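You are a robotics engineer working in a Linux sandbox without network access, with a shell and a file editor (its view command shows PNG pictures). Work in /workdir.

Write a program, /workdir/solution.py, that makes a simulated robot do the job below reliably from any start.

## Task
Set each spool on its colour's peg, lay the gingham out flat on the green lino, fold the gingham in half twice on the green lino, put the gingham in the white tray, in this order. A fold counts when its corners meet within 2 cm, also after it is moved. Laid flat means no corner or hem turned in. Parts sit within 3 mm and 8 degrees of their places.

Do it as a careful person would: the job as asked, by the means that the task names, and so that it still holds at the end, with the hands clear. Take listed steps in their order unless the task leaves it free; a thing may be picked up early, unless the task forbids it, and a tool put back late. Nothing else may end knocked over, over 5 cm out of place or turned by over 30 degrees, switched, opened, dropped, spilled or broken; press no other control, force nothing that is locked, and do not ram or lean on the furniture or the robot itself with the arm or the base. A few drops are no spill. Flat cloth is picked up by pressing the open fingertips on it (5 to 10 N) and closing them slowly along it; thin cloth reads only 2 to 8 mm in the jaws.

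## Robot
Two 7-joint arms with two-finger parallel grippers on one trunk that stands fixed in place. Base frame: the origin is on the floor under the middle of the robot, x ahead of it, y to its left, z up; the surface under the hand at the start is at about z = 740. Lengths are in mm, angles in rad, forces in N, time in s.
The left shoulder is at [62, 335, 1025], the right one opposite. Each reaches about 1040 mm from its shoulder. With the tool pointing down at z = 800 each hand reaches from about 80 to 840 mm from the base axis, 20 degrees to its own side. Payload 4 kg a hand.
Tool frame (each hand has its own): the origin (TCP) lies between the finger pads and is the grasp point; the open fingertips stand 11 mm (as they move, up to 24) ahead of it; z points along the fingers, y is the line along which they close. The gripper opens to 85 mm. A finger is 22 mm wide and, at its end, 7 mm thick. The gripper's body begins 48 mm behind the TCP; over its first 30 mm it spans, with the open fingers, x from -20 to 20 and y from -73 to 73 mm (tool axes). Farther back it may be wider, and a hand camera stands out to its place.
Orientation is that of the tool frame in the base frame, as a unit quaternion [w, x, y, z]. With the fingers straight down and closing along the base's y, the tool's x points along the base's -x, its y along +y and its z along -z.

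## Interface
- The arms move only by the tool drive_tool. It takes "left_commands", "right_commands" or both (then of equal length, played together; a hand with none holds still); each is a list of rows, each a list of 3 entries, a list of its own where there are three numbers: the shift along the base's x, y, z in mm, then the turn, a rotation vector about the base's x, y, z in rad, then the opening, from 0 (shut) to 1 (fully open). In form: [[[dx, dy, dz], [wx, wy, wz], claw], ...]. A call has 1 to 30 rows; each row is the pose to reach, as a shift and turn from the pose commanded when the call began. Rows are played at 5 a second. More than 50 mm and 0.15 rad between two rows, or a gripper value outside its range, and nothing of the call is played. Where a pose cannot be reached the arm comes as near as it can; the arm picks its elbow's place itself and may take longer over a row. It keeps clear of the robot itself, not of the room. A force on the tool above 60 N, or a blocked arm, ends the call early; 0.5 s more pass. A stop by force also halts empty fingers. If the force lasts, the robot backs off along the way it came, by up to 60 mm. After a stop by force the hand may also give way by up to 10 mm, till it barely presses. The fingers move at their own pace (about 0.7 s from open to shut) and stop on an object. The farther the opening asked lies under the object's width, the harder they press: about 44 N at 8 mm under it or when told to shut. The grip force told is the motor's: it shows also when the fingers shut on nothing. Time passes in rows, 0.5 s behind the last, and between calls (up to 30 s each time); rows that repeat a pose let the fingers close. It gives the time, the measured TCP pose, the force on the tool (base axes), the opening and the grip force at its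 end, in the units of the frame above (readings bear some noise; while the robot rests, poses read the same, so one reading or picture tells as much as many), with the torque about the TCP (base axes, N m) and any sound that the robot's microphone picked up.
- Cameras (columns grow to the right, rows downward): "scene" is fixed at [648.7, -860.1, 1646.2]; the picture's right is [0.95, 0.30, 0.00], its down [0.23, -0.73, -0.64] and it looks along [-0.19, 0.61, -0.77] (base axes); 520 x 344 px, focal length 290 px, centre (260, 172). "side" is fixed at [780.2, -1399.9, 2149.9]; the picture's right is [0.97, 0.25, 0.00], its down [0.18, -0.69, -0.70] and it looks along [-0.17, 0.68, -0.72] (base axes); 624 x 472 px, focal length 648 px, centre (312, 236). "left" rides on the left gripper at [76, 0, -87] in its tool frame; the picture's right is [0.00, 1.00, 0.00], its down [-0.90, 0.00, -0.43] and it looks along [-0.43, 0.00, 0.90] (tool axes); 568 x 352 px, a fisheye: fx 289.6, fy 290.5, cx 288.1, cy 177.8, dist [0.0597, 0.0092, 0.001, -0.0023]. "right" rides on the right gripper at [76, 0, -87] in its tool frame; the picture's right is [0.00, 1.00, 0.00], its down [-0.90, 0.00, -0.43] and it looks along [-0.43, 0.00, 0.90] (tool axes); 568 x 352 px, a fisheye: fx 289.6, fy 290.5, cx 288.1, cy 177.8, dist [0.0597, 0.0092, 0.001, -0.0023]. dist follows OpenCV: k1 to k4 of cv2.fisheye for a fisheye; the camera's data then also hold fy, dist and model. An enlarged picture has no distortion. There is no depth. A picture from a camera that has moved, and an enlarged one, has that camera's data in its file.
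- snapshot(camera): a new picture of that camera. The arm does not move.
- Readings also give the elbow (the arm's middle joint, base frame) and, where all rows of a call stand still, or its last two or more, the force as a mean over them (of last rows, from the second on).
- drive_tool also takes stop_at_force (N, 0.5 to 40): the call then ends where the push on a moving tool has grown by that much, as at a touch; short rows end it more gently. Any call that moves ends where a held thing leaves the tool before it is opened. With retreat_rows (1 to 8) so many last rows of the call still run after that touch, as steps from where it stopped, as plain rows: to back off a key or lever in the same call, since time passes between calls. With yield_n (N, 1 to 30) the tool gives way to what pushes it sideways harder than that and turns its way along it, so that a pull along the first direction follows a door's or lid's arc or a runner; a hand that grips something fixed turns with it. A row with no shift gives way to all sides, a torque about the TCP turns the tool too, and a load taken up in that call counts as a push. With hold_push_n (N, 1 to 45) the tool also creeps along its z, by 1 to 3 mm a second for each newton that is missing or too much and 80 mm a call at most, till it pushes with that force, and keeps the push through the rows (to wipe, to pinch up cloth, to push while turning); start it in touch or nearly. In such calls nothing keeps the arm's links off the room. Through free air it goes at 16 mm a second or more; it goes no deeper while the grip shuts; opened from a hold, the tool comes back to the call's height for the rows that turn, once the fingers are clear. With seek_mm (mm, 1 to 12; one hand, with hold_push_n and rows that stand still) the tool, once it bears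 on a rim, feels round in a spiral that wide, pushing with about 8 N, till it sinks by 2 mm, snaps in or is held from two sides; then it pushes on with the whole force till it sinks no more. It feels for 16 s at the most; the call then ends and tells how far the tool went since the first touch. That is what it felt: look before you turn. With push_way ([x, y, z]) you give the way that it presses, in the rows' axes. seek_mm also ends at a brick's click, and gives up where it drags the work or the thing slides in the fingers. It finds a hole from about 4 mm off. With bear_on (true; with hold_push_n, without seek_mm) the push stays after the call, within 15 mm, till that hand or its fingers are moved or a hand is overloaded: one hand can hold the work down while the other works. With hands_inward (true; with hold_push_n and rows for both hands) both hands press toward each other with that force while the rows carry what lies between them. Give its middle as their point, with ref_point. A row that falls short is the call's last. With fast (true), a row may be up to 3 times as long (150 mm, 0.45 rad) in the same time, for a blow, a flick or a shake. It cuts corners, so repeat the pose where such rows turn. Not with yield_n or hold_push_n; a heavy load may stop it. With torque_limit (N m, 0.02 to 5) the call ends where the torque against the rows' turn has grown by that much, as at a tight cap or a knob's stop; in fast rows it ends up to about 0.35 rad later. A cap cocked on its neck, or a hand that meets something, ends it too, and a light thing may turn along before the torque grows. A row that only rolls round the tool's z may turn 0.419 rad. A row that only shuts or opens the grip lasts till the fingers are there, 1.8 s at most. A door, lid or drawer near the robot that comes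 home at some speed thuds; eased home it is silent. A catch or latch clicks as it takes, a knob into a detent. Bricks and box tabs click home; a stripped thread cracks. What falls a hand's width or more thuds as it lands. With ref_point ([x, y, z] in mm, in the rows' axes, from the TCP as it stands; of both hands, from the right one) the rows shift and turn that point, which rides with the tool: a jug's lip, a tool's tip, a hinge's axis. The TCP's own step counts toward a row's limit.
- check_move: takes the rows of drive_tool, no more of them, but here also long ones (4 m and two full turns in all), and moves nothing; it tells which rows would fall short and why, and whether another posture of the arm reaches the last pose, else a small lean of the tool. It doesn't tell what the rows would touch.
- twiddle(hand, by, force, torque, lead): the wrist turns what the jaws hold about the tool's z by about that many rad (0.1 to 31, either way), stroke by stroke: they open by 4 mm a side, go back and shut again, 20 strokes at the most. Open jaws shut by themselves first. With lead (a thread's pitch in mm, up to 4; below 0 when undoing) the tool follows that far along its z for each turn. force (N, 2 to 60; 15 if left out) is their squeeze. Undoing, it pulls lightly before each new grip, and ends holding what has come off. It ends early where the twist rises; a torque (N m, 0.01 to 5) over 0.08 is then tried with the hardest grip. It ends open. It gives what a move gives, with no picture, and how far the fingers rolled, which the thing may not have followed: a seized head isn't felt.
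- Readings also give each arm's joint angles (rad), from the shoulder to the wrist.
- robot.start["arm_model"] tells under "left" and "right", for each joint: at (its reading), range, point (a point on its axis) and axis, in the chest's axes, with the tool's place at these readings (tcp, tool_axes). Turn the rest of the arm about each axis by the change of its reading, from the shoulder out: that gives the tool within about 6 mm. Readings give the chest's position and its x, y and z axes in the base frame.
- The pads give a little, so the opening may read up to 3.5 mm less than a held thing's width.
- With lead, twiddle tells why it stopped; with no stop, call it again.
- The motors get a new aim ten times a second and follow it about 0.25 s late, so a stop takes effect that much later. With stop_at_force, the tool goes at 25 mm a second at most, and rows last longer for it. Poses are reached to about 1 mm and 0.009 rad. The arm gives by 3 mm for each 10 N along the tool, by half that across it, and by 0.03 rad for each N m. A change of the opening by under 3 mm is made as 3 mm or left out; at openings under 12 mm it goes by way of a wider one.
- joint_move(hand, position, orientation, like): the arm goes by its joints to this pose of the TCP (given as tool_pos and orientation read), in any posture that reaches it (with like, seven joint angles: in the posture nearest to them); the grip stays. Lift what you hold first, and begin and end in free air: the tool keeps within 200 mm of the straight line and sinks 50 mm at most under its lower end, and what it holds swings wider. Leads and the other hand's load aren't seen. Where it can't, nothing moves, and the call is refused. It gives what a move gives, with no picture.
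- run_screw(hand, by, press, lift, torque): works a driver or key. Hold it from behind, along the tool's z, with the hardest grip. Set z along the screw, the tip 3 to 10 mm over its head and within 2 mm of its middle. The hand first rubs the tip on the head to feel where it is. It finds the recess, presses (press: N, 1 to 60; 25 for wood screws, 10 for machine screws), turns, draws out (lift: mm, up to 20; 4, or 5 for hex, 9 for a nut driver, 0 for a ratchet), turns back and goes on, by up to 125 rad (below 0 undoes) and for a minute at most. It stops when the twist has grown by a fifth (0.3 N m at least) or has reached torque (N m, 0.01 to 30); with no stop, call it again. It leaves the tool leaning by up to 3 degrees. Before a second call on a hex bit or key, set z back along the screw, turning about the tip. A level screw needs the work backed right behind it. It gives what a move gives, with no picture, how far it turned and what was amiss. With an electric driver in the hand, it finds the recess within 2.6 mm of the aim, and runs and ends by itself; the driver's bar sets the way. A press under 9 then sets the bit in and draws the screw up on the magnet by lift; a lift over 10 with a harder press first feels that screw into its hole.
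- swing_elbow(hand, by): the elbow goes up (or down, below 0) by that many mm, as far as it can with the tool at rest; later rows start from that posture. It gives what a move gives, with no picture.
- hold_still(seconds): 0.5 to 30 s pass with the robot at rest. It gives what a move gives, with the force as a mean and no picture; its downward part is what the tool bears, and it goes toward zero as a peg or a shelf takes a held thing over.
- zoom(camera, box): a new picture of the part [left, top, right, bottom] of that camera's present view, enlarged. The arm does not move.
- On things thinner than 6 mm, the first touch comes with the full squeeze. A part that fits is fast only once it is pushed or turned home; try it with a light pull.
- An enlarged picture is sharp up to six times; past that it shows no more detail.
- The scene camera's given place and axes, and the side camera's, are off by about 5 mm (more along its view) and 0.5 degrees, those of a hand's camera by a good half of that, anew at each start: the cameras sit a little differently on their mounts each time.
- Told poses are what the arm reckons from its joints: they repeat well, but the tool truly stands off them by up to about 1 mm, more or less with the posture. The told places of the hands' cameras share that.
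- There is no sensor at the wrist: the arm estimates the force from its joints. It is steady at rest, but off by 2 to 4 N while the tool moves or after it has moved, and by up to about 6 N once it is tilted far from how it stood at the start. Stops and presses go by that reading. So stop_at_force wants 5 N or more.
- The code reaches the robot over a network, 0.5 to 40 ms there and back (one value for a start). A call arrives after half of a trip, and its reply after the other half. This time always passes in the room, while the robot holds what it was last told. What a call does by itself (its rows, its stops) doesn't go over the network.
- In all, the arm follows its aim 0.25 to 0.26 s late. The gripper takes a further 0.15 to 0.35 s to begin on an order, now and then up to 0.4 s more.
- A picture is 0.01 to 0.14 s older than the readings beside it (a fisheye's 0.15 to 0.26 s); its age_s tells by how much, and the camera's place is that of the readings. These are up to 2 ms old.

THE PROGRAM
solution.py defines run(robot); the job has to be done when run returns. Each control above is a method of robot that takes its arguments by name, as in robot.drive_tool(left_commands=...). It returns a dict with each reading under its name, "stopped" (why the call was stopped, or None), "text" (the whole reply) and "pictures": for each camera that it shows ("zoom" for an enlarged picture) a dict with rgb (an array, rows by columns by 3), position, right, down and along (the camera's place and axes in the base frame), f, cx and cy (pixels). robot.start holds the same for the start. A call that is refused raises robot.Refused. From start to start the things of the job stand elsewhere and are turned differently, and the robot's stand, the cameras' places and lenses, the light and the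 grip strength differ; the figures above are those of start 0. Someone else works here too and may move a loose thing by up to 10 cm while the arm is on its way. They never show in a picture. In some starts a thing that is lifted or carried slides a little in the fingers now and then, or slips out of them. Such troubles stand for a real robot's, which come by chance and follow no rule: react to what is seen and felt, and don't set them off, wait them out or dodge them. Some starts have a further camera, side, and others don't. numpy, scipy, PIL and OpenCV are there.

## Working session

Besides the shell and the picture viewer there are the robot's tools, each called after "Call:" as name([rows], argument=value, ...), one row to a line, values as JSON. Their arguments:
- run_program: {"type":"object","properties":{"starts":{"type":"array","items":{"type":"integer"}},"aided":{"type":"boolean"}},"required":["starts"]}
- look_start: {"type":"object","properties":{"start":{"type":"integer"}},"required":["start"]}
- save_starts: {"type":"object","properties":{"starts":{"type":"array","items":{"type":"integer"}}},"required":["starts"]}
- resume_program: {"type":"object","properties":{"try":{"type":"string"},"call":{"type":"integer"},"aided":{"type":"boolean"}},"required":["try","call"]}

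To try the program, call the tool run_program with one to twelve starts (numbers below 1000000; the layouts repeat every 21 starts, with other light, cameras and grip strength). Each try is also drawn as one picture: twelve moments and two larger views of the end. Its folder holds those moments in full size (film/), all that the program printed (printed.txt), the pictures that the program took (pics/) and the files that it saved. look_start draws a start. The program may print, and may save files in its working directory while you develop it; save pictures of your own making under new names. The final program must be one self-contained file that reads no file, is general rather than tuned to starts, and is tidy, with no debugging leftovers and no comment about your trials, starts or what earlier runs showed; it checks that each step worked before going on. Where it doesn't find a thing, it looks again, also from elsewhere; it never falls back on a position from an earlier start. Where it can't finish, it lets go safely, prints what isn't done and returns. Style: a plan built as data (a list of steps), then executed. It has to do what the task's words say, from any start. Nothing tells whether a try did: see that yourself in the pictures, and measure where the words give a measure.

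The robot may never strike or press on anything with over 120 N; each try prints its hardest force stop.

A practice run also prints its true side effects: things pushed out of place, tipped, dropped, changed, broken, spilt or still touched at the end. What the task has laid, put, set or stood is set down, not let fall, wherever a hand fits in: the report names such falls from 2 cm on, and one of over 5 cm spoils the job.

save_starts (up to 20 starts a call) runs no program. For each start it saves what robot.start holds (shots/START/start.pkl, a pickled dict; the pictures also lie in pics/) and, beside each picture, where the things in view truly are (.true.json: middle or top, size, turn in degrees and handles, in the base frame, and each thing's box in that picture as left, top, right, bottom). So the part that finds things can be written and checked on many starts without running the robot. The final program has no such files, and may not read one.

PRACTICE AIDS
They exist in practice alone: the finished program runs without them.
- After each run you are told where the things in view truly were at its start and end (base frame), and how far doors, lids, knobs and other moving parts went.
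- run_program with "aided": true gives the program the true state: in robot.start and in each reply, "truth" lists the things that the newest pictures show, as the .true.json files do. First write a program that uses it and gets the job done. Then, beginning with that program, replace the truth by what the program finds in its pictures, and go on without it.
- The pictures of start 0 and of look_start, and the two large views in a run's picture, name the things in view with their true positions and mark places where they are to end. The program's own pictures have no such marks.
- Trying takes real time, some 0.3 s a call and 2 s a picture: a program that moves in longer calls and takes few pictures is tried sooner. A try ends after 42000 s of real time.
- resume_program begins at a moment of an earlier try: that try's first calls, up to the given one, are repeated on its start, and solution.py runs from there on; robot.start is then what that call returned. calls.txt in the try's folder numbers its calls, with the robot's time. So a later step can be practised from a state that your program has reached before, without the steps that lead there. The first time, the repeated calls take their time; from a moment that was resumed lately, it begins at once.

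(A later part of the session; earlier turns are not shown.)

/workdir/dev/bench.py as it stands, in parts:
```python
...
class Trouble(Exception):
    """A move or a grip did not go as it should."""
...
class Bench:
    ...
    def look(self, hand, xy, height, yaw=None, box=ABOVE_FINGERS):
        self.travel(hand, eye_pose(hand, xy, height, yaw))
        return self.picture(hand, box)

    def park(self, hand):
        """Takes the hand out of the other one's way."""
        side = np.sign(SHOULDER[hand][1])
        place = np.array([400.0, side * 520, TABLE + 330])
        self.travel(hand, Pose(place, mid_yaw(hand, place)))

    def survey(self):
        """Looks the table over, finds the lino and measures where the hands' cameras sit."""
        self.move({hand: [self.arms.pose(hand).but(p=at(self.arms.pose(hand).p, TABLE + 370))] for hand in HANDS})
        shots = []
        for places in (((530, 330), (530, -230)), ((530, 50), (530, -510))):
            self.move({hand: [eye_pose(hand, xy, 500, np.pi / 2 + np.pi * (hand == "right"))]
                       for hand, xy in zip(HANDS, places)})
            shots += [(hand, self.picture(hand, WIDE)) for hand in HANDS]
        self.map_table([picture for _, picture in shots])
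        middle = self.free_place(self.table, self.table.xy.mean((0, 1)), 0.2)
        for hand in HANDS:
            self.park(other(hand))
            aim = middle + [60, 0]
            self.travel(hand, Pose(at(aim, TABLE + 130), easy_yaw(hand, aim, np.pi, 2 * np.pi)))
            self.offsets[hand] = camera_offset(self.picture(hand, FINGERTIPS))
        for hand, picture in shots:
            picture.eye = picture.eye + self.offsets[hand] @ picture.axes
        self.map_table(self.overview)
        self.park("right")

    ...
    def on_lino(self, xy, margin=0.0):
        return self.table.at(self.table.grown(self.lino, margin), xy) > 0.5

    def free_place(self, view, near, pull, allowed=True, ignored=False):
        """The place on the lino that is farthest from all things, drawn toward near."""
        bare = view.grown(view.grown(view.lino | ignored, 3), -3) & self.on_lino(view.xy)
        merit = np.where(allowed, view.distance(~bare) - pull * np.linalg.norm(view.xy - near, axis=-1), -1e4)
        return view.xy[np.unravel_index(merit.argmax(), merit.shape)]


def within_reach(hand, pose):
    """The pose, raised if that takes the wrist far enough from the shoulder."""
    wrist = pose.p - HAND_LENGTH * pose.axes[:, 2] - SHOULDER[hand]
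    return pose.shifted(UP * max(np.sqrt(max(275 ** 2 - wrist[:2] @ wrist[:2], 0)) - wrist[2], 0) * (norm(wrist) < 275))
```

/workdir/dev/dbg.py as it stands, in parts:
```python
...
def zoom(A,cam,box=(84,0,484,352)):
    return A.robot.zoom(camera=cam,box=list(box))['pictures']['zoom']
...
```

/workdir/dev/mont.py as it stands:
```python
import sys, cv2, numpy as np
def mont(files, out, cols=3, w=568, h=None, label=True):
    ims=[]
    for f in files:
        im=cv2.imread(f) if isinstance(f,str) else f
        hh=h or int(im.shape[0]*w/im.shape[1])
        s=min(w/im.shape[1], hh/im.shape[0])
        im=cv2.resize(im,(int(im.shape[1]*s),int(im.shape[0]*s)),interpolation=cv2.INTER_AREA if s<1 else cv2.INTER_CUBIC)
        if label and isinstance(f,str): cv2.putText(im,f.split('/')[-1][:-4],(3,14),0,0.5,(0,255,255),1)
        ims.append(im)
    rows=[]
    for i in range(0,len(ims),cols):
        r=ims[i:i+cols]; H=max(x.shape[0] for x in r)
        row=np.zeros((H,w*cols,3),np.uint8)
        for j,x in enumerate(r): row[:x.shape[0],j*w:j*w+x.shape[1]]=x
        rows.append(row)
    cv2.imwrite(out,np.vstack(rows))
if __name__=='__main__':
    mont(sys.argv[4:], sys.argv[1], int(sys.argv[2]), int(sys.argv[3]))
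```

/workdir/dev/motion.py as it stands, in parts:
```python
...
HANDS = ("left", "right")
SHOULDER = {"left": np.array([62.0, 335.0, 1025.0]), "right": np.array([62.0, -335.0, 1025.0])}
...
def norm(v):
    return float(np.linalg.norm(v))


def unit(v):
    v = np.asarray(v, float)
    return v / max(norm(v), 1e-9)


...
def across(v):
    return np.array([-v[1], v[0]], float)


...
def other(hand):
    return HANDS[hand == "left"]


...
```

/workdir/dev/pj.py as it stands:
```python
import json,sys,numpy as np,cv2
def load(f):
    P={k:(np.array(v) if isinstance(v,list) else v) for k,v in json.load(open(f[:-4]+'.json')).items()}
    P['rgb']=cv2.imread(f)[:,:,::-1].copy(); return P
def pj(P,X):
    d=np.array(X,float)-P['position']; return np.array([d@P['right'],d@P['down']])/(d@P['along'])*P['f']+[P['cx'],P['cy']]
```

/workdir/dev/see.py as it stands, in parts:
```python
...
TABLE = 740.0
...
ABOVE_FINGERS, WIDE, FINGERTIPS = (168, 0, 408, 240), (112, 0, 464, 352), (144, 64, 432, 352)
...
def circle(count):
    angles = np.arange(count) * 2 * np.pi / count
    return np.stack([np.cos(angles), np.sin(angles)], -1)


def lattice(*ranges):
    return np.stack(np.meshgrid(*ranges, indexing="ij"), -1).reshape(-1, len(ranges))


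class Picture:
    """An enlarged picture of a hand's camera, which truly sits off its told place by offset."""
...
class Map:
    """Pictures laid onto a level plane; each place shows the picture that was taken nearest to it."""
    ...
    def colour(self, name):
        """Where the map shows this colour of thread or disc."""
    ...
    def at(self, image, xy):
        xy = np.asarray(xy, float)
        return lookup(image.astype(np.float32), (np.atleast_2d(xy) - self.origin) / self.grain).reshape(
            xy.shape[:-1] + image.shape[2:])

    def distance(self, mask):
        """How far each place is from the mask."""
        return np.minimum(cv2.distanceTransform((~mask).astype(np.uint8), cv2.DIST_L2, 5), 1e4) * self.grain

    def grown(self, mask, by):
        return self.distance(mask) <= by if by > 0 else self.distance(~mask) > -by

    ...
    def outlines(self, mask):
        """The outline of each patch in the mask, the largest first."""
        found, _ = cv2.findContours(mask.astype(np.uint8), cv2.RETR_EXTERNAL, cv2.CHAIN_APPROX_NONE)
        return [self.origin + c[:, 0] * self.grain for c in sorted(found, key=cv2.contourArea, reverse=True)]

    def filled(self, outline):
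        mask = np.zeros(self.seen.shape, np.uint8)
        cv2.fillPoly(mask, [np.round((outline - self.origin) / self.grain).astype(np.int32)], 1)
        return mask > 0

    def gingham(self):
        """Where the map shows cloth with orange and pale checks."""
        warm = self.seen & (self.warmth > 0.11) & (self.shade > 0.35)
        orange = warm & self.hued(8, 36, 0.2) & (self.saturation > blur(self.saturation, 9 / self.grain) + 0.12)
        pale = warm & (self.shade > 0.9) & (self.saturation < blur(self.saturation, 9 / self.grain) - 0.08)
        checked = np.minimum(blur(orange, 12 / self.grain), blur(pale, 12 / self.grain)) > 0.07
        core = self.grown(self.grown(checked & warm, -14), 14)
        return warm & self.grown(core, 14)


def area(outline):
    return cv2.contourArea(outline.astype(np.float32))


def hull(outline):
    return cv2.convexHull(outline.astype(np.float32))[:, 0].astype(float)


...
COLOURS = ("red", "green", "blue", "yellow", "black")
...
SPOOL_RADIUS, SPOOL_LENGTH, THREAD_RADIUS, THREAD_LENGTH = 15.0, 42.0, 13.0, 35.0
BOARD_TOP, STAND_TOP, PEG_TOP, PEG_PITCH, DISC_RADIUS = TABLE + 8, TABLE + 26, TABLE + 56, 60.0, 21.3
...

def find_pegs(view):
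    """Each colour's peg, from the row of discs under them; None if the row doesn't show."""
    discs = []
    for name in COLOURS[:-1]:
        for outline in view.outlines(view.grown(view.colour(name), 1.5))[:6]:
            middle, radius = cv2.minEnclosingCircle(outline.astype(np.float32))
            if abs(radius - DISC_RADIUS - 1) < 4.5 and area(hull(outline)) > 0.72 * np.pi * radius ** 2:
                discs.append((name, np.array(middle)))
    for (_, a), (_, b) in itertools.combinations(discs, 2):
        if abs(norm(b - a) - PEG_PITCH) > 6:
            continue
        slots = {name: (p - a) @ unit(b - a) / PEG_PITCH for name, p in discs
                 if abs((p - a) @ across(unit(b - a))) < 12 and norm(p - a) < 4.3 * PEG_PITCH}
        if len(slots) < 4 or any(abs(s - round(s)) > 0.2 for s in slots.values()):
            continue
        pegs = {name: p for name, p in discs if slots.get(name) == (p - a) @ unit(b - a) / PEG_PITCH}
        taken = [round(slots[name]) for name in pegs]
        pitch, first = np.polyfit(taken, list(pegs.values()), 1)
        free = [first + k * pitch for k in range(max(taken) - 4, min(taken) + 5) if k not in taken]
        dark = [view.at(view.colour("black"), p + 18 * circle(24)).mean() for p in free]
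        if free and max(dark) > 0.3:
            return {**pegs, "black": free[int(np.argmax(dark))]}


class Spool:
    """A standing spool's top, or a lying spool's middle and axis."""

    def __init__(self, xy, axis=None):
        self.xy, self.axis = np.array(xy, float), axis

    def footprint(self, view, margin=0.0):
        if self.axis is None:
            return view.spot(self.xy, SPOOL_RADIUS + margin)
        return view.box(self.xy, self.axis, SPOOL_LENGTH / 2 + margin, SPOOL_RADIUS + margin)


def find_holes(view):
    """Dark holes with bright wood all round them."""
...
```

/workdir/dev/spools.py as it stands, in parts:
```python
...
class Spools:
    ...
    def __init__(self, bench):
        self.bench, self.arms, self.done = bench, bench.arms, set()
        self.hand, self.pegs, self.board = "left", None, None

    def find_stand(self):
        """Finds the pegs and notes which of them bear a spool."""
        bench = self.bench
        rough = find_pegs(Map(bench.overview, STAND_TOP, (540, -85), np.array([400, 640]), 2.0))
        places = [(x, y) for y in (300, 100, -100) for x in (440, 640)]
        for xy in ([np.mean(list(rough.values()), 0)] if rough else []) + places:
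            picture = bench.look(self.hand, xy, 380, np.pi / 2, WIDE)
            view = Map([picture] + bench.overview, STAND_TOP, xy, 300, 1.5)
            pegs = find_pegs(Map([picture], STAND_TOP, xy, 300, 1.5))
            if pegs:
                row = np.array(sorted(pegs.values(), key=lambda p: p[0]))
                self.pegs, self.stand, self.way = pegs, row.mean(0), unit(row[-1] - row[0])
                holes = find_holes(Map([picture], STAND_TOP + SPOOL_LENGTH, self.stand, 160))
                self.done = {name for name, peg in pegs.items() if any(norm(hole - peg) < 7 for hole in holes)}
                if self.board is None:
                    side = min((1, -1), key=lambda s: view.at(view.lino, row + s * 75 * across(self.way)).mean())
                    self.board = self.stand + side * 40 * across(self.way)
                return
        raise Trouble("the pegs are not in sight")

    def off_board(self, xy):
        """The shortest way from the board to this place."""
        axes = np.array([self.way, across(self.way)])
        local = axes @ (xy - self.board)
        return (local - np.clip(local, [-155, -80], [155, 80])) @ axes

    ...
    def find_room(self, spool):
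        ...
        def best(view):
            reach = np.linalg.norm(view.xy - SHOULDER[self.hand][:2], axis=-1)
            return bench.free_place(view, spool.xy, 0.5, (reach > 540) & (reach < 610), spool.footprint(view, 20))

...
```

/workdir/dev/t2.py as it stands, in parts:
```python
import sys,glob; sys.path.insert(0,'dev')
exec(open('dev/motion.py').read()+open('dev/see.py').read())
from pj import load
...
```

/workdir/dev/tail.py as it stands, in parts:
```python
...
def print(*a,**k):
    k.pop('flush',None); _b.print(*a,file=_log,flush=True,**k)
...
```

```bash
cd /workdir && python3 - <<'E'
import re
s=open('dev/see.py').read()
a=s.index('def find_pegs(view):'); b=s.index('class Spool:')
s=s[:a]+'''def find_discs(view):
    """The coloured discs that lie bare, each as its colour and middle."""
    discs = []
    for name in COLOURS[:-1]:
        for outline in view.outlines(view.grown(view.colour(name), 1.5))[:6]:
            middle, radius = cv2.minEnclosingCircle(outline.astype(np.float32))
            if abs(radius - DISC_RADIUS - 1) < 4.5 and area(hull(outline)) > 0.72 * np.pi * radius ** 2:
                discs.append((name, np.array(middle)))
    return discs


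def find_pegs(view, holes=()):
    """The row of pegs from near to far, each as its disc's colour (None under a spool) and place; or None."""
    marks = [(None, hole) for hole in holes] + find_discs(view)
    for (_, a), (_, b) in itertools.permutations(marks, 2):
        if abs(norm(b - a) - PEG_PITCH) > 5 or b[0] < a[0]:
            continue
        for first in range(1 - len(COLOURS), 0):
            slots = a + np.outer(np.arange(len(COLOURS)) + first + 1, PEG_PITCH * unit(b - a))
            hits = [next((mark for mark in marks if norm(mark[1] - slot) < 10), None) for slot in slots]
            seen = [i for i, hit in enumerate(hits) if hit]
            if len(seen) < len(COLOURS) - 1:
                continue
            pitch, start = np.polyfit(seen, [hits[i][1] for i in seen], 1)
            row = [(hit[0] if hit else "black", start + i * pitch) for i, hit in enumerate(hits)]
            if all(view.at(view.colour(name), p + 18 * circle(24)).mean() > 0.3 for name, p in row if name == "black"):
                return row


'''+s[b:]
s=s.replace('''        core = self.grown(self.grown(checked & warm, -14), 14)
        return warm & self.grown(core, 14)''','''        core = self.grown(self.grown(checked & warm, -14), 14)
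        return np.any([self.filled(outline) for outline in self.outlines(warm & self.grown(core, 14))] + [core], 0)''')
open('dev/see.py','w').write(s)

s=open('dev/spools.py').read()
a=s.index('    def find_stand(self):'); b=s.index('    def off_board')
s=s[:a]+'''    def find_stand(self):
        """Finds the pegs and notes which of them bear a spool."""
        bench = self.bench
        rough = self.row or find_pegs(Map(bench.overview, STAND_TOP, (540, -85), np.array([400, 640]), 2.0))
        places = [(x, y) for y in (300, 100, -100) for x in (440, 640)]
        for xy in ([rough[2][1]] if rough else []) + places:
            picture = bench.look(self.hand, xy, 380, np.pi / 2, WIDE)
            holes = find_holes(Map([picture], STAND_TOP + SPOOL_LENGTH, xy, 260))
            row = find_pegs(Map([picture], STAND_TOP, xy, 300, 1.5), holes)
            names = [name for name, _ in self.row or row or []]
            if not row or set(names) != set(COLOURS):
                continue
            self.row = [(name, p) for name, (_, p) in zip(names, row)]
            self.done = {name for name, (bare, _) in zip(names, row) if not bare}
            self.pegs, self.stand, self.way = dict(self.row), row[2][1], unit(row[-1][1] - row[0][1])
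            if self.board is None:
                view, beside = bench.table, np.array(list(self.pegs.values()))
                side = min((1, -1), key=lambda s: view.at(view.lino, beside + s * 75 * across(self.way)).mean())
                self.board = self.stand + side * 40 * across(self.way)
            return
        raise Trouble("the pegs are not in sight")

'''+s[b:]
s=s.replace('self.hand, self.pegs, self.board = "left", None, None','self.hand, self.row, self.board = "left", None, None')
s=s.replace('''            return bench.free_place(view, spool.xy, 0.5, (reach > 540) & (reach < 610), spool.footprint(view, 20))''','''            allowed = (reach > 535) & (reach < 610) & (view.xy[..., 0] > 400)
            return bench.free_place(view, spool.xy, allowed, spool.footprint(view, 20))''')
open('dev/spools.py','w').write(s)

s=open('dev/bench.py').read()
s=s.replace('''        middle = self.free_place(self.table, self.table.xy.mean((0, 1)), 0.2)
        for hand in HANDS:
            self.park(other(hand))
            aim = middle + [60, 0]
''','''        for hand in HANDS:
            self.park(other(hand))
            reach = np.linalg.norm(self.table.xy - SHOULDER[hand][:2], axis=-1)
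            aim = self.free_place(self.table, (480, 0), (reach < 570) & (self.table.xy[..., 0] > 380)) + [60, 0]
''')
a=s.index('    def free_place'); b=s.index('def within_reach')
s=s[:a]+'''    def free_place(self, view, near, allowed, ignored=False):
        """A place on the lino with plenty of room round it, drawn toward near."""
        bare = view.grown(view.grown(view.lino | ignored, 3), -3) & self.on_lino(view.xy)
        merit = np.minimum(view.distance(~bare), 130) - 0.15 * np.linalg.norm(view.xy - near, axis=-1)
        return view.xy[np.unravel_index(np.where(allowed, merit, -1e4).argmax(), merit.shape)]


'''+s[b:]
open('dev/bench.py','w').write(s)
E
cat > /tmp/t.py <<'E'
import sys,glob; sys.path.insert(0,'dev')
exec(open('dev/motion.py').read()+open('dev/see.py').read())
from pj import load
np.set_printoptions(precision=1,suppress=True,linewidth=150)
for s in (0,1,3,7,16,19,20):
  for f in sorted(glob.glob(f'runs/018_start{s}/pics/*zoom.png')):
    P=Picture(load(f))
    if abs(P.eye[2]-1120)<25 and P.f<520:
        xy=P.eye[:2]; holes=find_holes(Map([P],STAND_TOP+42,xy,260)); r=find_pegs(Map([P],STAND_TOP,xy,300,1.5),holes)
        print(s,f[-12:-9],xy,r and [n for n,_ in r],r and r[2][1])
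E
python3 /tmp/t.py
```

```text
0 030 [442.8 294.3] ['red', 'green', 'blue', 'yellow', 'black'] [444.7 294.5]
0 157 [441.7 293.4] [None, None, None, None, None] [446.3 295.7]
0 160 [439.8 299.6] [None, None, None, None, None] [446.1 295.8]
0 163 [639.4 301.3] None None
0 166 [440.1 101. ] None None
0 170 [639.8 100.1] None None
0 173 [ 440.3 -100.4] None None
0 176 [618.9 -88.2] None None
1 029 [443.1 346.4] ['black', 'red', 'green', 'blue', 'yellow'] [383.2 344.7]
1 154 [443.3 345.8] ['black', None, None, None, None] [383.  348.2]
1 158 [439.9 300. ] ['black', None, None, None, None] [383.2 348.8]
1 161 [639.9 301.4] None None
1 164 [439.9  99.1] None None
1 168 [639.6 100.5] None None
1 171 [440.5 -99.6] None None
1 174 [618.  -87.6] None None
3 029 [445.9 244.5] ['black', 'red', 'green', 'blue', 'yellow'] [384.9 241.1]
3 155 [446.  242.4] ['black', None, None, None, None] [385.4 241. ]
3 158 [440.4 298.7] ['black', None, None, None, None] [385.6 241.9]
3 161 [640.  299.6] None None
3 165 [439.9  99.3] None None
3 168 [639.7  99.2] None None
3 171 [ 441.1 -100.7] None None
3 175 [618.1 -89.8] None None
7 029 [438.9 300.3] ['black', 'red', 'green', 'blue', 'yellow'] [380.6 246.5]
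7 134 [515.9 -71. ] None None
7 169 [440.5 299.8] ['black', None, None, None, None] [382.  246.9]
7 172 [639.7 300.2] None None
7 175 [438.5  99.6] None None
7 179 [640.  100.4] None None
7 182 [439.2 -99.8] None None
7 185 [617.3 -89.4] None None
16 029 [392.6 346.5] ['black', 'red', 'green', 'blue', 'yellow'] [336.5 343.2]
16 064 [465.5 -27.7] None None
16 106 [449.3 -44.1] None None
16 134 [447.9 -44. ] None None
16 275 [448.  -44.9] None None
19 029 [394.3 395.8] ['black', 'red', 'green', 'blue', 'yellow'] [331.7 396.3]
19 152 [394.2 394.8] ['black', None, None, None, None] [329.6 396.9]
19 156 [440.3 300.5] ['black', 'red', 'green', None, None] [335.9 393.1]
19 159 [640.  300.5] None None
19 162 [440.  101.1] None None
19 166 [639.6 101. ] None None
19 169 [440.6 -99.7] None None
19 172 [617.5 -89.6] None None
20 029 [441.5 299.2] ['black', 'red', 'green', 'blue', 'yellow'] [384.3 295.8]
20 063 [461.3 -55. ] None None
20 136 [554.3 -24.6] None None
20 174 [528.6 -57.5] None None
20 239 [528.1 -56.9] None None
20 272 [440.1 298.6] ['black', None, None, None, None] [386.8 294.7]
20 275 [639.9 299.6] None None
20 278 [440.4  99.9] None None
20 281 [640.4  99. ] None None
20 285 [440.1 -99.8] None None
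20 288 [618.8 -89.3] None None
```

```bash
cd /workdir && python3 - <<'E'
s=open('dev/see.py').read()
a=s.index('def find_pegs(view, holes=()):'); b=s.index('class Spool:')
s=s[:a]+'''def find_pegs(view, holes=()):
    """The row of pegs from near to far, each as its disc's colour (None under a spool) and place; or None."""
    marks, black = [(None, hole) for hole in holes] + find_discs(view), view.colour("black")
    best, least = None, 0.25
    for (_, a), (_, b) in itertools.permutations(marks, 2):
        if abs(norm(b - a) - PEG_PITCH) > 5 or b[0] < a[0]:
            continue
        for first in range(len(COLOURS) - 1):
            slots = a + np.outer(np.arange(len(COLOURS)) - first, PEG_PITCH * unit(b - a))
            hits = [next((mark for mark in marks if norm(mark[1] - slot) < 10), None) for slot in slots]
            seen = [i for i, hit in enumerate(hits) if hit]
            if len(seen) < len(COLOURS) - 1:
                continue
            pitch, start = np.polyfit(seen, [hits[i][1] for i in seen], 1)
            row = [(hit[0] if hit else "black", start + i * pitch) for i, hit in enumerate(hits)]
            fit = min([1.0] + [view.at(black, p + 17 * circle(24)).mean() - view.at(black, p + 26 * circle(24)).mean()
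                               for name, p in row if name == "black"])
            if fit > least:
                best, least = row, fit
    return best


'''+s[b:]
open('dev/see.py','w').write(s)
s=open('dev/spools.py').read()
s=s.replace('''            picture = bench.look(self.hand, xy, 380, np.pi / 2, WIDE)
            holes = find_holes(Map([picture], STAND_TOP + SPOOL_LENGTH, xy, 260))
            row = find_pegs(Map([picture], STAND_TOP, xy, 300, 1.5), holes)
''','''            row = self.look_for_pegs(xy)
            if row and norm(row[2][1] - xy) > 40:
                row = self.look_for_pegs(row[2][1])
''')
s=s.replace('''    def find_stand(self):''','''    def look_for_pegs(self, xy):
        picture = self.bench.look(self.hand, xy, 380, np.pi / 2, WIDE)
        holes = find_holes(Map([picture], STAND_TOP + SPOOL_LENGTH, xy, 260))
        return find_pegs(Map([picture], STAND_TOP, xy, 300, 1.5), holes)

    def find_stand(self):''')
open('dev/spools.py','w').write(s)
E
python3 /tmp/t.py | grep -v 'None None$'
```

```text
0 030 [442.8 294.3] ['red', 'green', 'blue', 'yellow', 'black'] [444.7 294.5]
0 157 [441.7 293.4] [None, None, None, None, None] [446.3 295.7]
0 160 [439.8 299.6] [None, None, None, None, None] [446.1 295.8]
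1 029 [443.1 346.4] ['red', 'green', 'blue', 'yellow', 'black'] [442.  345.1]
1 154 [443.3 345.8] [None, None, None, None, None] [441.6 348.3]
1 158 [439.9 300. ] [None, None, None, None, None] [441.7 348.9]
3 029 [445.9 244.5] ['red', 'green', 'blue', 'yellow', 'black'] [444.  241.4]
3 155 [446.  242.4] [None, None, None, None, None] [444.2 241.3]
3 158 [440.4 298.7] [None, None, None, None, None] [444.4 242.1]
7 029 [438.9 300.3] ['red', 'green', 'blue', 'yellow', 'black'] [439.3 246.6]
7 169 [440.5 299.8] [None, None, None, None, None] [440.8 247. ]
16 029 [392.6 346.5] ['red', 'green', 'blue', 'yellow', 'black'] [396.9 343.3]
19 029 [394.3 395.8] ['red', 'green', 'blue', 'yellow', 'black'] [390.1 396. ]
19 152 [394.2 394.8] [None, None, None, None, None] [387.6 396.5]
19 156 [440.3 300.5] ['red', 'green', None, None, None] [393.8 392.9]
20 029 [441.5 299.2] ['red', 'green', 'blue', 'yellow', 'black'] [444.4 296.2]
20 272 [440.1 298.6] [None, None, None, None, None] [447.1 294.9]
```

```bash
cd /workdir && ls runs/009_start0/pics runs/010_start0/pics runs/011_start0/pics runs/013_start0/pics runs/014_start0/pics | tr '\n' ' '; cat dev/e6.py dev/e7.py dev/e10.py; python3 - <<'E'
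import json,glob,numpy as np
for s in range(21):
    for f in glob.glob(f'shots/{s}/pics/*.true.json')+glob.glob(f'shots/{s}/*.true.json'):
        T=json.load(open(f)); T=T if isinstance(T,list) else T.get('things',T)
        g=[t for t in T if t['name']=='gingham']
        if g:
            g=g[0]; c=np.array(g['centre']); print(s,g['centre'],g.get('size'),np.round(np.array(g['own_corners'])-[c[0],c[1],740]).astype(int).tolist(),g['lies_open']); break
print(g)
E
```

```text
runs/009_start0/pics: 028_zoom.json 028_zoom.png 038_side.json 038_side.png 041_side.json 041_side.png 046_zoom.json 046_zoom.png  runs/010_start0/pics: 051_zoom.json 051_zoom.png 055_zoom.json 055_zoom.png 060_side.json 060_side.png 063_side.json 063_side.png  runs/011_start0/pics: 071_zoom.json 071_zoom.png 084_side.json 084_side.png 087_zoom.json 087_zoom.png 093_zoom.json 093_zoom.png  runs/013_start0/pics: 101_zoom.json 101_zoom.png 102_zoom.json 102_zoom.png 107_zoom.json 107_zoom.png 108_zoom.json 108_zoom.png 115_zoom.json 115_zoom.png 116_zoom.json 116_zoom.png 121_zoom.json 121_zoom.png 122_zoom.json 122_zoom.png  runs/014_start0/pics: 109_zoom.json 109_zoom.png 117_zoom.json 117_zoom.png 118_zoom.json 118_zoom.png def run(robot):
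    A=Arms(robot); t=time.time(); L=np.array([540.,-85])
    r=A.pose('right')
    A.go('right',r.shifted([-10,0,40]))
    C=corners(A); c=C[0][:2]
    e=unit(C[1][:2]-c); f=unit(C[3][:2]-c); f=across(e)*np.sign(across(e)@f)
    pinch(A,{'left':(c+e*18+f*22,heading(f))},pics=True)
    l=A.pose('left'); r=A.pose('right')
    d=norm(l.p-r.p); print(d)
    u=np.array([0,-1.]); n=across(u); c=L+[-230,70]
    dy=wrap(heading(u)-heading(r.p-l.p)); print(dy,l.yaw,r.yaw)
    def both(c,z,d,**kw):
        return A.move({'left':[reachable('left',l.but(p=at(c-u*d/2,z),lean=[0,0],yaw=l.yaw+dy))],'right':[reachable('right',r.but(p=at(c+u*d/2,z),lean=[0,0],yaw=r.yaw+dy))]},**kw)
    both(c+n*100,1000,d-5,step=35)
    both(c,1160,d-5,step=35); st(A,'up')
    both(c,1160,400,stop_at_force=5); st(A,f'stretched')
    d=norm(A.pose('left').p-A.pose('right').p)-6; print(d)
    robot.snapshot(camera='side')
    both(c+n*420,770,d,step=25); st(A,'laid')
    robot.snapshot(camera='side')
    A.grip({'left':40,'right':40})
    A.move({h:[A.pose(h).shifted([0,0,80])] for h in HANDS})
    A.go('right',Pose([450,-400,1000],np.pi))
    view(A,'left',c+n*260,1050); st(A,'seen')
    print(time.time()-t)
def run(robot):
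    A=Arms(robot); t=time.time(); L=np.array([540.,-85])
    A.go('right',Pose([450,-400,1000],np.pi))
    view(A,'left',L+[40,40],1050); st(A,'seen')
    C=corners(A)[:,:2]
    e=unit(C[0]-C[3]); f=-across(e)
    pinch(A,{'left':(C[0]-e*18+f*22,heading(f)),'right':(C[3]+e*18+f*22,heading(f))},pics=False)
    l=A.pose('left'); r=A.pose('right')
    d=norm(l.p-r.p); print(d,l.yaw,r.yaw)
    u=np.array([0,1.]); n=np.array([1.,0]); c=L+[-230,50]
    yaws={'left':l.yaw,'right':r.yaw}
    A.move(pair(A,L+[0,80],1000,d-10,e,yaws),step=35)
    dy=wrap(heading(u)-heading(e))
    for k in (1,2,3):
        yaws={'left':l.yaw+dy*k/3,'right':r.yaw+dy*k/3}
        A.move(pair(A,L+[0,80]+(c-L-[0,80])*k/3,1000+55*k,d-10,toward(heading(e)+dy*k/3),yaws),step=35)
    st(A,'up')
    d=stretch(A,c,1165,u,yaws,400)-6; st(A,'taut')
    robot.snapshot(camera='side')
    A.move(pair(A,c+n*400,770,d,u,yaws),step=25); st(A,'laid')
    zoom(A,'left')
    A.grip({'left':40,'right':40})
    A.move({h:[reachable(h,A.pose(h).shifted([0,0,80]))] for h in HANDS})
    A.go('right',Pose([450,-400,1000],np.pi))
    view(A,'left',c+n*230,1050); st(A,'seen')
    print(time.time()-t)
def run(robot):
    A=Arms(robot); t=time.time(); L=np.array([540.,-85])
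    C=corners(A)[:,:2]
    A.move({'left':[A.pose('left').shifted([0,60,100])],'right':[A.pose('right').shifted([0,0,50])]})
    A.move({'left':[Pose([600,150,900],np.pi)],'right':[Pose([600,-200,900],np.pi)]})
    e=unit(C[0]-C[3]); f=across(e)
    S={'left':C[0]-e*14+f*10,'right':C[3]+e*14+f*10}
    pinch(A,{h:(S[h],heading(f)) for h in HANDS},width=26,push=6,pics=False)
    for h in HANDS: zoom(A,h,(184,90,384,290))
    Y={h:A.pose(h).yaw for h in HANDS}
    T={'right':C[2]+e*14-f*12}; T['left']=T['right']+S['left']-S['right']
    A.move({h:[by_tip(at(S[h]+(T[h]-S[h])*s,TABLE+z),Y[h],-f*l) for s,z,l in ((0.25,85,0.1),(0.5,150,0.3),(0.75,90,0.6),(1,16,0.7))] for h in HANDS},step=20); st(A,'over')
    print(T)
    for h in HANDS: zoom(A,h,(184,90,384,290))
    robot.snapshot(camera='side')
    A.grip({h:16 for h in HANDS}); st(A,'open')
    A.move({h:[A.pose(h).shifted(-A.pose(h).axes[:,2]*40),A.pose(h).shifted([-30,0,100])] for h in HANDS},step=20); st(A,'back')
    A.go('right',Pose([450,-400,1000],np.pi))
    view(A,'left',L+[-20,60],980); st(A,'seen')
    print(time.time()-t)
0 [723.0, 247.0, 761.0] None [[18, -21, 3], [17, -132, 12], [53, -85, 14], [-76, 99, 1]] 0.26
1 [727.0, 241.0, 766.0] None [[11, -27, 11], [46, -128, 19], [40, -91, 30], [-84, 74, 2]] 0.17
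2 [795.0, 300.0, 761.0] None [[17, -31, 4], [35, -125, 14], [39, -104, 36], [-68, 105, 1]] 0.24
3 [745.0, 200.0, 761.0] None [[17, -30, 4], [35, -125, 14], [39, -104, 36], [-68, 105, 1]] 0.24
4 [675.0, 192.0, 767.0] None [[11, -30, 2], [23, -128, 21], [37, -105, 31], [-78, 103, 3]] 0.16
5 [695.0, 150.0, 761.0] None [[17, -30, 4], [35, -125, 14], [39, -104, 36], [-68, 105, 1]] 0.24
6 [729.0, 203.0, 760.0] None [[24, -30, 1], [8, -128, 15], [33, -93, 17], [-120, 115, 2]] 0.27
7 [727.0, 222.0, 763.0] None [[17, -39, 10], [39, -140, 20], [82, 8, 20], [-103, 97, 1]] 0.2
8 [778.0, 235.0, 759.0] None [[3, -35, 2], [16, -127, 16], [20, -135, 23], [-106, 54, 1]] 0.27
9 [730.0, 224.0, 760.0] None [[7, -17, 1], [14, -127, 10], [45, -98, 6], [-119, 116, 1]] 0.28
10 [722.0, 283.0, 765.0] None [[1, -33, 1], [37, -126, 20], [38, -90, 35], [-71, 71, 1]] 0.16
11 [795.0, 150.0, 760.0] None [[17, -31, 4], [35, -125, 14], [39, -104, 36], [-68, 105, 1]] 0.24
12 [745.0, 300.0, 761.0] None [[17, -30, 4], [35, -125, 14], [39, -104, 36], [-68, 105, 1]] 0.24
13 [672.0, 187.0, 760.0] None [[19, -26, 4], [26, -128, 8], [41, -97, 20], [-116, 133, 4]] 0.29
14 [685.0, 274.0, 760.0] None [[12, -22, 1], [32, -116, 31], [36, -112, 28], [-105, 130, 1]] 0.28
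15 [710.0, 228.0, 761.0] None [[25, -24, 3], [46, -127, 14], [46, -92, 37], [-93, 73, 1]] 0.26
16 [663.0, 256.0, 761.0] None [[21, -20, 3], [20, -125, 12], [57, -83, 1], [-105, 83, 1]] 0.25
17 [795.0, 150.0, 760.0] None [[17, -31, 4], [35, -125, 14], [40, -104, 35], [-68, 105, 1]] 0.24
18 [695.0, 200.0, 761.0] None [[17, -31, 4], [35, -125, 14], [39, -104, 36], [-68, 105, 1]] 0.24
19 [674.0, 359.0, 760.0] None [[20, -35, 1], [15, -130, 17], [52, -97, 25], [-96, 61, 1]] 0.23
20 [745.0, 250.0, 761.0] None [[17, -31, 4], [35, -125, 14], [39, -104, 36], [-68, 105, 1]] 0.24
{'name': 'gingham', 'centre': [745.0, 250.0, 761.0], 'corners': [[647.0, 224.0, 748.0], [780.0, 125.0, 754.0], [825.0, 256.0, 758.0], [660.0, 367.0, 754.0]], 'top_z': 799.0, 'own_corners': [[762.0, 219.0, 744.0], [780.0, 125.0, 754.0], [784.0, 146.0, 776.0], [677.0, 355.0, 741.0]], 'lies_open': 0.24, 'box': [201, 115, 292, 166]}
```

```bash
cd /workdir && python3 dev/mont.py view/m.png 3 520 runs/009_start0/pics/028_zoom.png runs/009_start0/pics/046_zoom.png runs/011_start0/pics/071_zoom.png runs/011_start0/pics/093_zoom.png runs/013_start0/pics/122_zoom.png runs/018_start0/table.png
```

```text
(no output)
```

View /workdir/view/m.png

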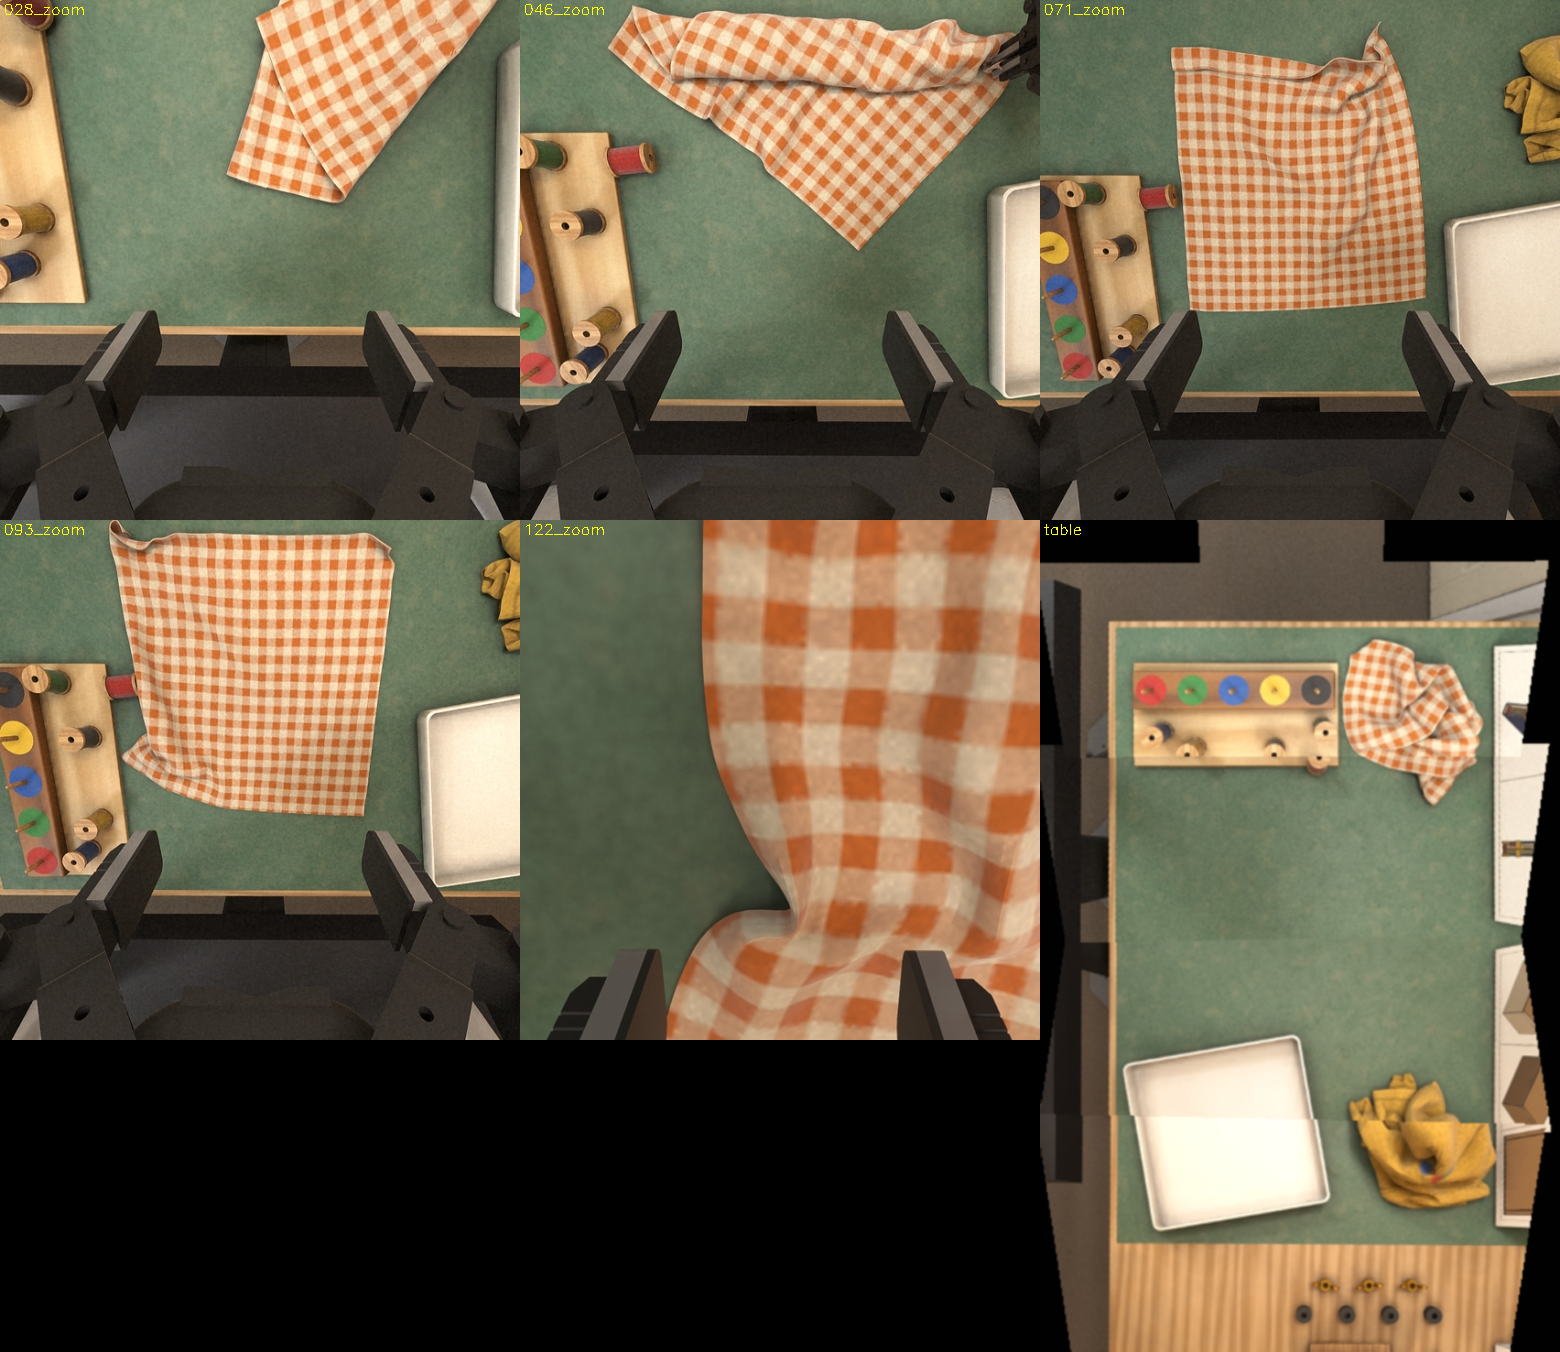

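```bash
cd /workdir && cat > dev/seecloth.py <<'E'


# ---------------------------------------------------------------- finding the cloth

SIDE, CHECK = 360.0, 20.5


class Corner:
    """A tip of an outline, the two edges that leave it, and how much it looks like a flat true corner (0 to 1)."""

    def __init__(self, xy, edges, quality):
        self.xy, self.edges, self.quality = xy, edges, quality

    def edge_toward(self, way):
        return max(self.edges, key=lambda edge: edge @ way)


def evenly(outline):
    """The outline as smooth points a millimetre apart."""
    closed = np.vstack([outline, outline[:1]])
    closed[:-1] = np.mean([np.roll(outline, k, 0) for k in range(-2, 3)], 0)
    closed[-1] = closed[0]
    run = np.concatenate([[0], np.cumsum(np.linalg.norm(np.diff(closed, axis=0), axis=1))])
    return np.column_stack([np.interp(np.arange(0, run[-1]), run, closed[:, i]) for i in (0, 1)])


def fit_edge(points):
    """The middle of the points, the way they run and how far they stray from that line."""
    middle = points.mean(0)
    _, spread, axes = np.linalg.svd(points - middle, full_matrices=False)
    return middle, axes[0] * np.sign(axes[0] @ (points[-1] - points[0])), spread[1] / np.sqrt(len(points))


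def checks_along(view, xy, edges):
    """The share of the pattern at a corner that is made up of stripes along its two edges."""
    places = lattice(*[np.arange(3, 3 + 2 * CHECK)] * 2)
    tint = view.at(np.log(view.rgb[..., 0] / view.rgb[..., 2]), xy + places @ np.array(edges))
    tint -= tint.mean()
    powers = [max(abs(np.mean(tint * np.exp(2j * np.pi * places[:, i] / (CHECK * k)))) ** 2 for k in (0.94, 1, 1.06))
              for i in (0, 1)]
    return 4 * np.sqrt(powers[0] * powers[1]) / max(tint.var(), 1e-4)


def find_corners(view, outline):
    """The outline's tips, those most like a true corner first."""
    points = evenly(outline)
    ahead, behind = (np.roll(points, k, 0) - points for k in (-22, 22))
    turn = np.arctan2(ahead[:, 0] * behind[:, 1] - ahead[:, 1] * behind[:, 0], np.sum(ahead * behind, 1))
    angle = turn * np.sign(cv2.contourArea(points.astype(np.float32), oriented=True)) % (2 * np.pi)
    sharpest = np.min([np.roll(angle, k) for k in range(-18, 19)], 0)
    corners = []
    for i in np.flatnonzero((angle <= sharpest) & (angle < 2.4)):
        (a, e, stray_e), (b, f, stray_f) = (fit_edge(points[(i + s * np.arange(7, 44)) % len(points)]) for s in (1, -1))
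        meet = a + e * np.linalg.lstsq(np.column_stack([e, -f]), b - a, rcond=None)[0][0]
        blunt = np.linalg.norm(points - meet, axis=1).min()
        xy = meet if blunt < 7 else points[i]
        shape = np.exp(-(e @ f / 0.45) ** 2 - (max(stray_e, stray_f) / 2.5) ** 2 - (max(blunt - 2.5, 0) / 5) ** 2)
        corners.append(Corner(xy, (e, f), shape * checks_along(view, xy, (e, f))))
    return sorted(corners, key=lambda corner: -corner.quality)
E
cat > dev/t3.py <<'E'
import sys,glob; sys.path.insert(0,'dev')
exec(open('dev/motion.py').read()+open('dev/see.py').read()+open('dev/seecloth.py').read())
from pj import load
from mont import mont
def overlay(view,outline,corners,truth=None):
    im=np.ascontiguousarray(view.rgb[:,:,::-1].clip(0,255).astype(np.uint8)); px=lambda p:tuple(np.round((np.array(p[:2])-view.origin)/view.grain).astype(int).tolist())
    cv2.polylines(im,[np.round((outline-view.origin)/view.grain).astype(np.int32)],True,(255,0,0),1)
    for c in corners:
        for e in c.edges: cv2.line(im,px(c.xy),px(c.xy+e*25),(0,0,0),1)
    for t in truth if truth is not None else []: cv2.circle(im,px(t),5,(255,0,255),1)
    im=np.ascontiguousarray(im[::-1])
    for c in corners:
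        x,y=px(c.xy-22*unit(c.edges[0]+c.edges[1])); cv2.putText(im,'%d'%(100*c.quality),(x-10,len(im)-y+5),0,0.6,(0,255,255),2)
    return im
if __name__=='__main__':
    ims=[]
    for f in sys.argv[1:]:
        P=Picture(load(f),[2.2,.1,.5]); v=Map([P],TABLE+2,(520,-30),260)
        o=v.outlines(v.gingham())[0]; ims.append(overlay(v,o,find_corners(v,o)))
    mont(ims,'view/m.png',3,450)
E
python3 dev/t3.py runs/009_start0/pics/028_zoom.png runs/009_start0/pics/046_zoom.png runs/011_start0/pics/071_zoom.png runs/011_start0/pics/093_zoom.png runs/014_start0/pics/109_zoom.png runs/008_start0/pics/*zoom.png; ls runs/008_start0/pics runs/007_start0/pics | tr '\n' ' '
```

```text
runs/007_start0/pics: 000_left.json 000_left.png 000_right.json 000_right.png 000_scene.json 000_scene.png 000_side.json 000_side.png 009_side.json 009_side.png 011_zoom.json 011_zoom.png 015_zoom.json 015_zoom.png 018_zoom.json 018_zoom.png 024_side.json 024_side.png 027_side.json 027_side.png 029_zoom.json 029_zoom.png 033_zoom.json 033_zoom.png 037_zoom.json 037_zoom.png Traceback (most recent call last):
  File "/workdir/dev/t3.py", line 18, in <module>
    P=Picture(load(f),[2.2,.1,.5]); v=Map([P],TABLE+2,(520,-30),260)
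              ~~~~^^^
  File "/workdir/dev/pj.py", line 3, in load
    P={k:(np.array(v) if isinstance(v,list) else v) for k,v in json.load(open(f[:-4]+'.json')).items()}
                                                                         ~~~~^^^^^^^^^^^^^^^^
FileNotFoundError: [Errno 2] No such file or directory: 'runs/008_start0/pics/*zoom.json'
ls: cannot access 'runs/008_start0/pics': No such file or directory
```

View /workdir/view/m.png

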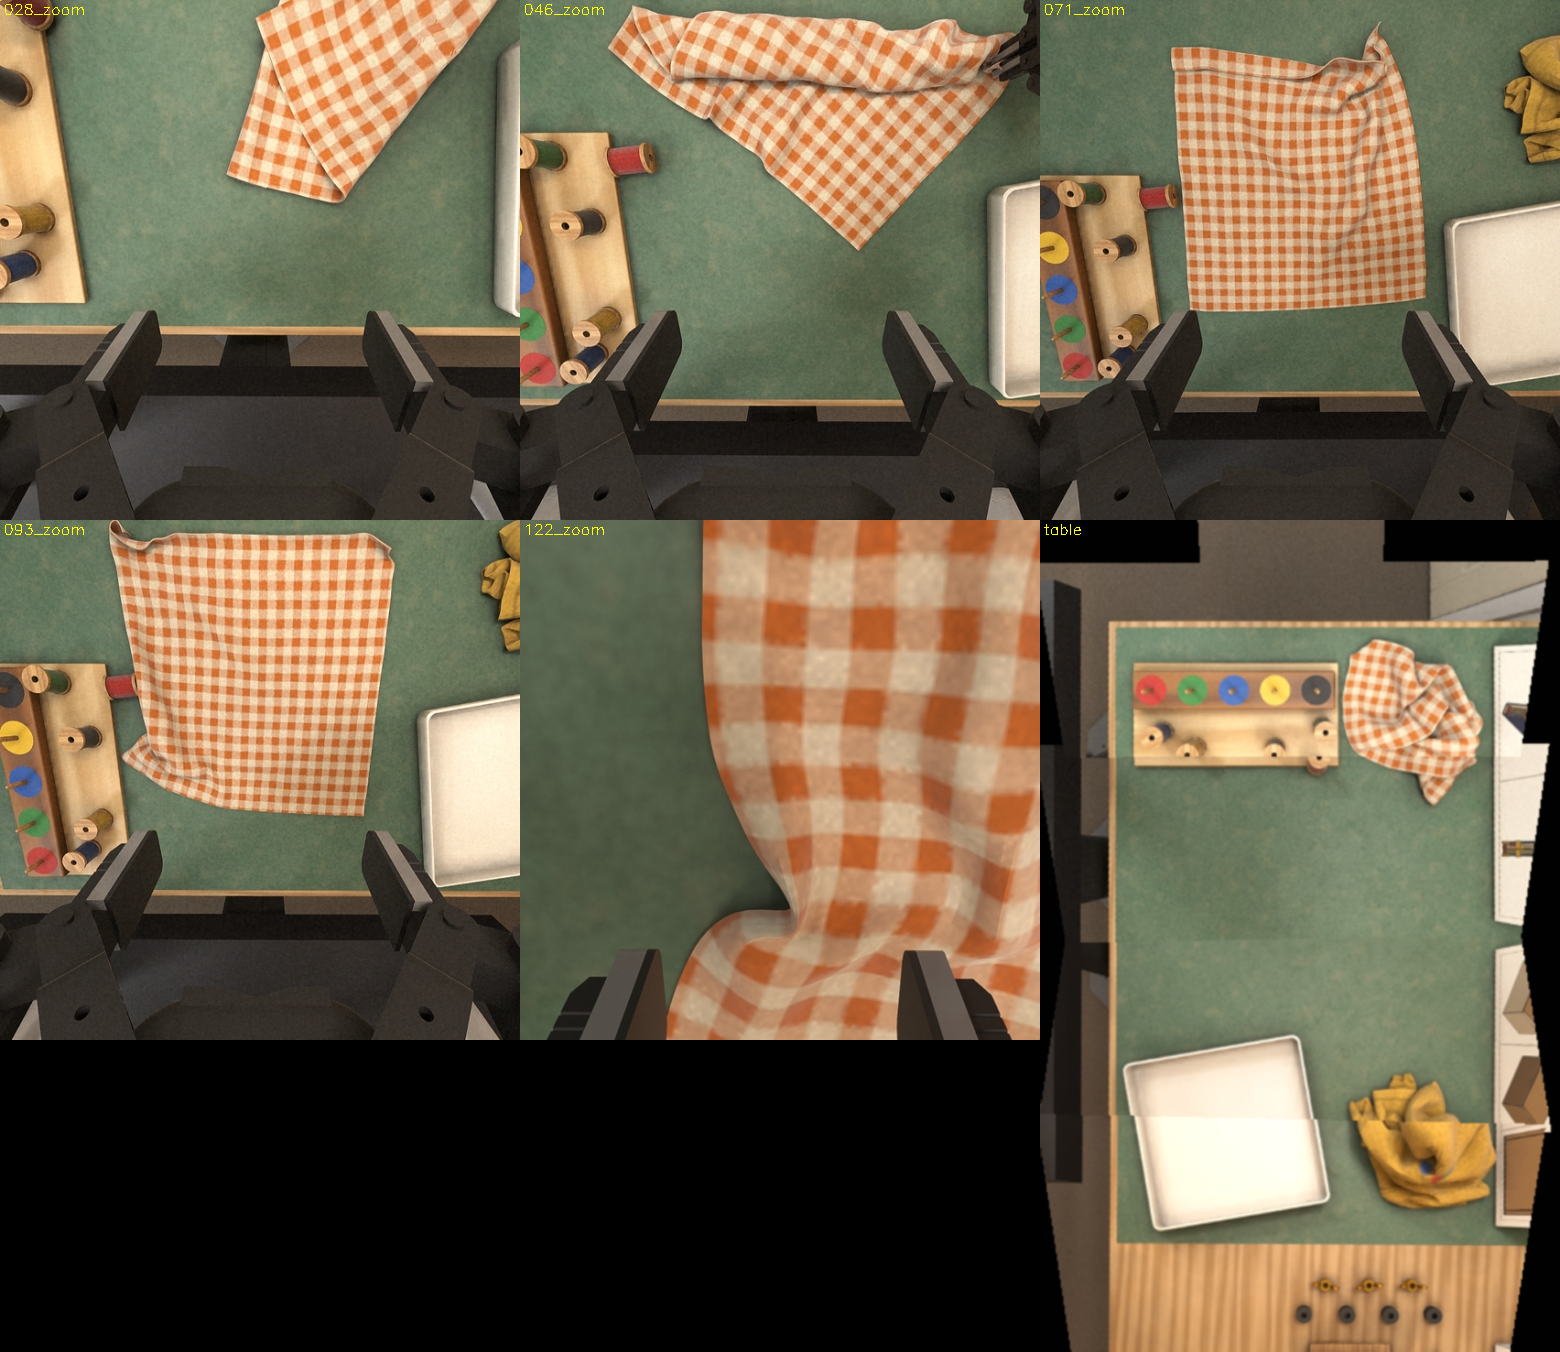

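```bash
cd /workdir && python3 dev/t3.py runs/009_start0/pics/028_zoom.png runs/009_start0/pics/046_zoom.png runs/011_start0/pics/071_zoom.png runs/011_start0/pics/093_zoom.png runs/007_start0/pics/011_zoom.png runs/007_start0/pics/029_zoom.png && echo ok
```

```text
ok
```

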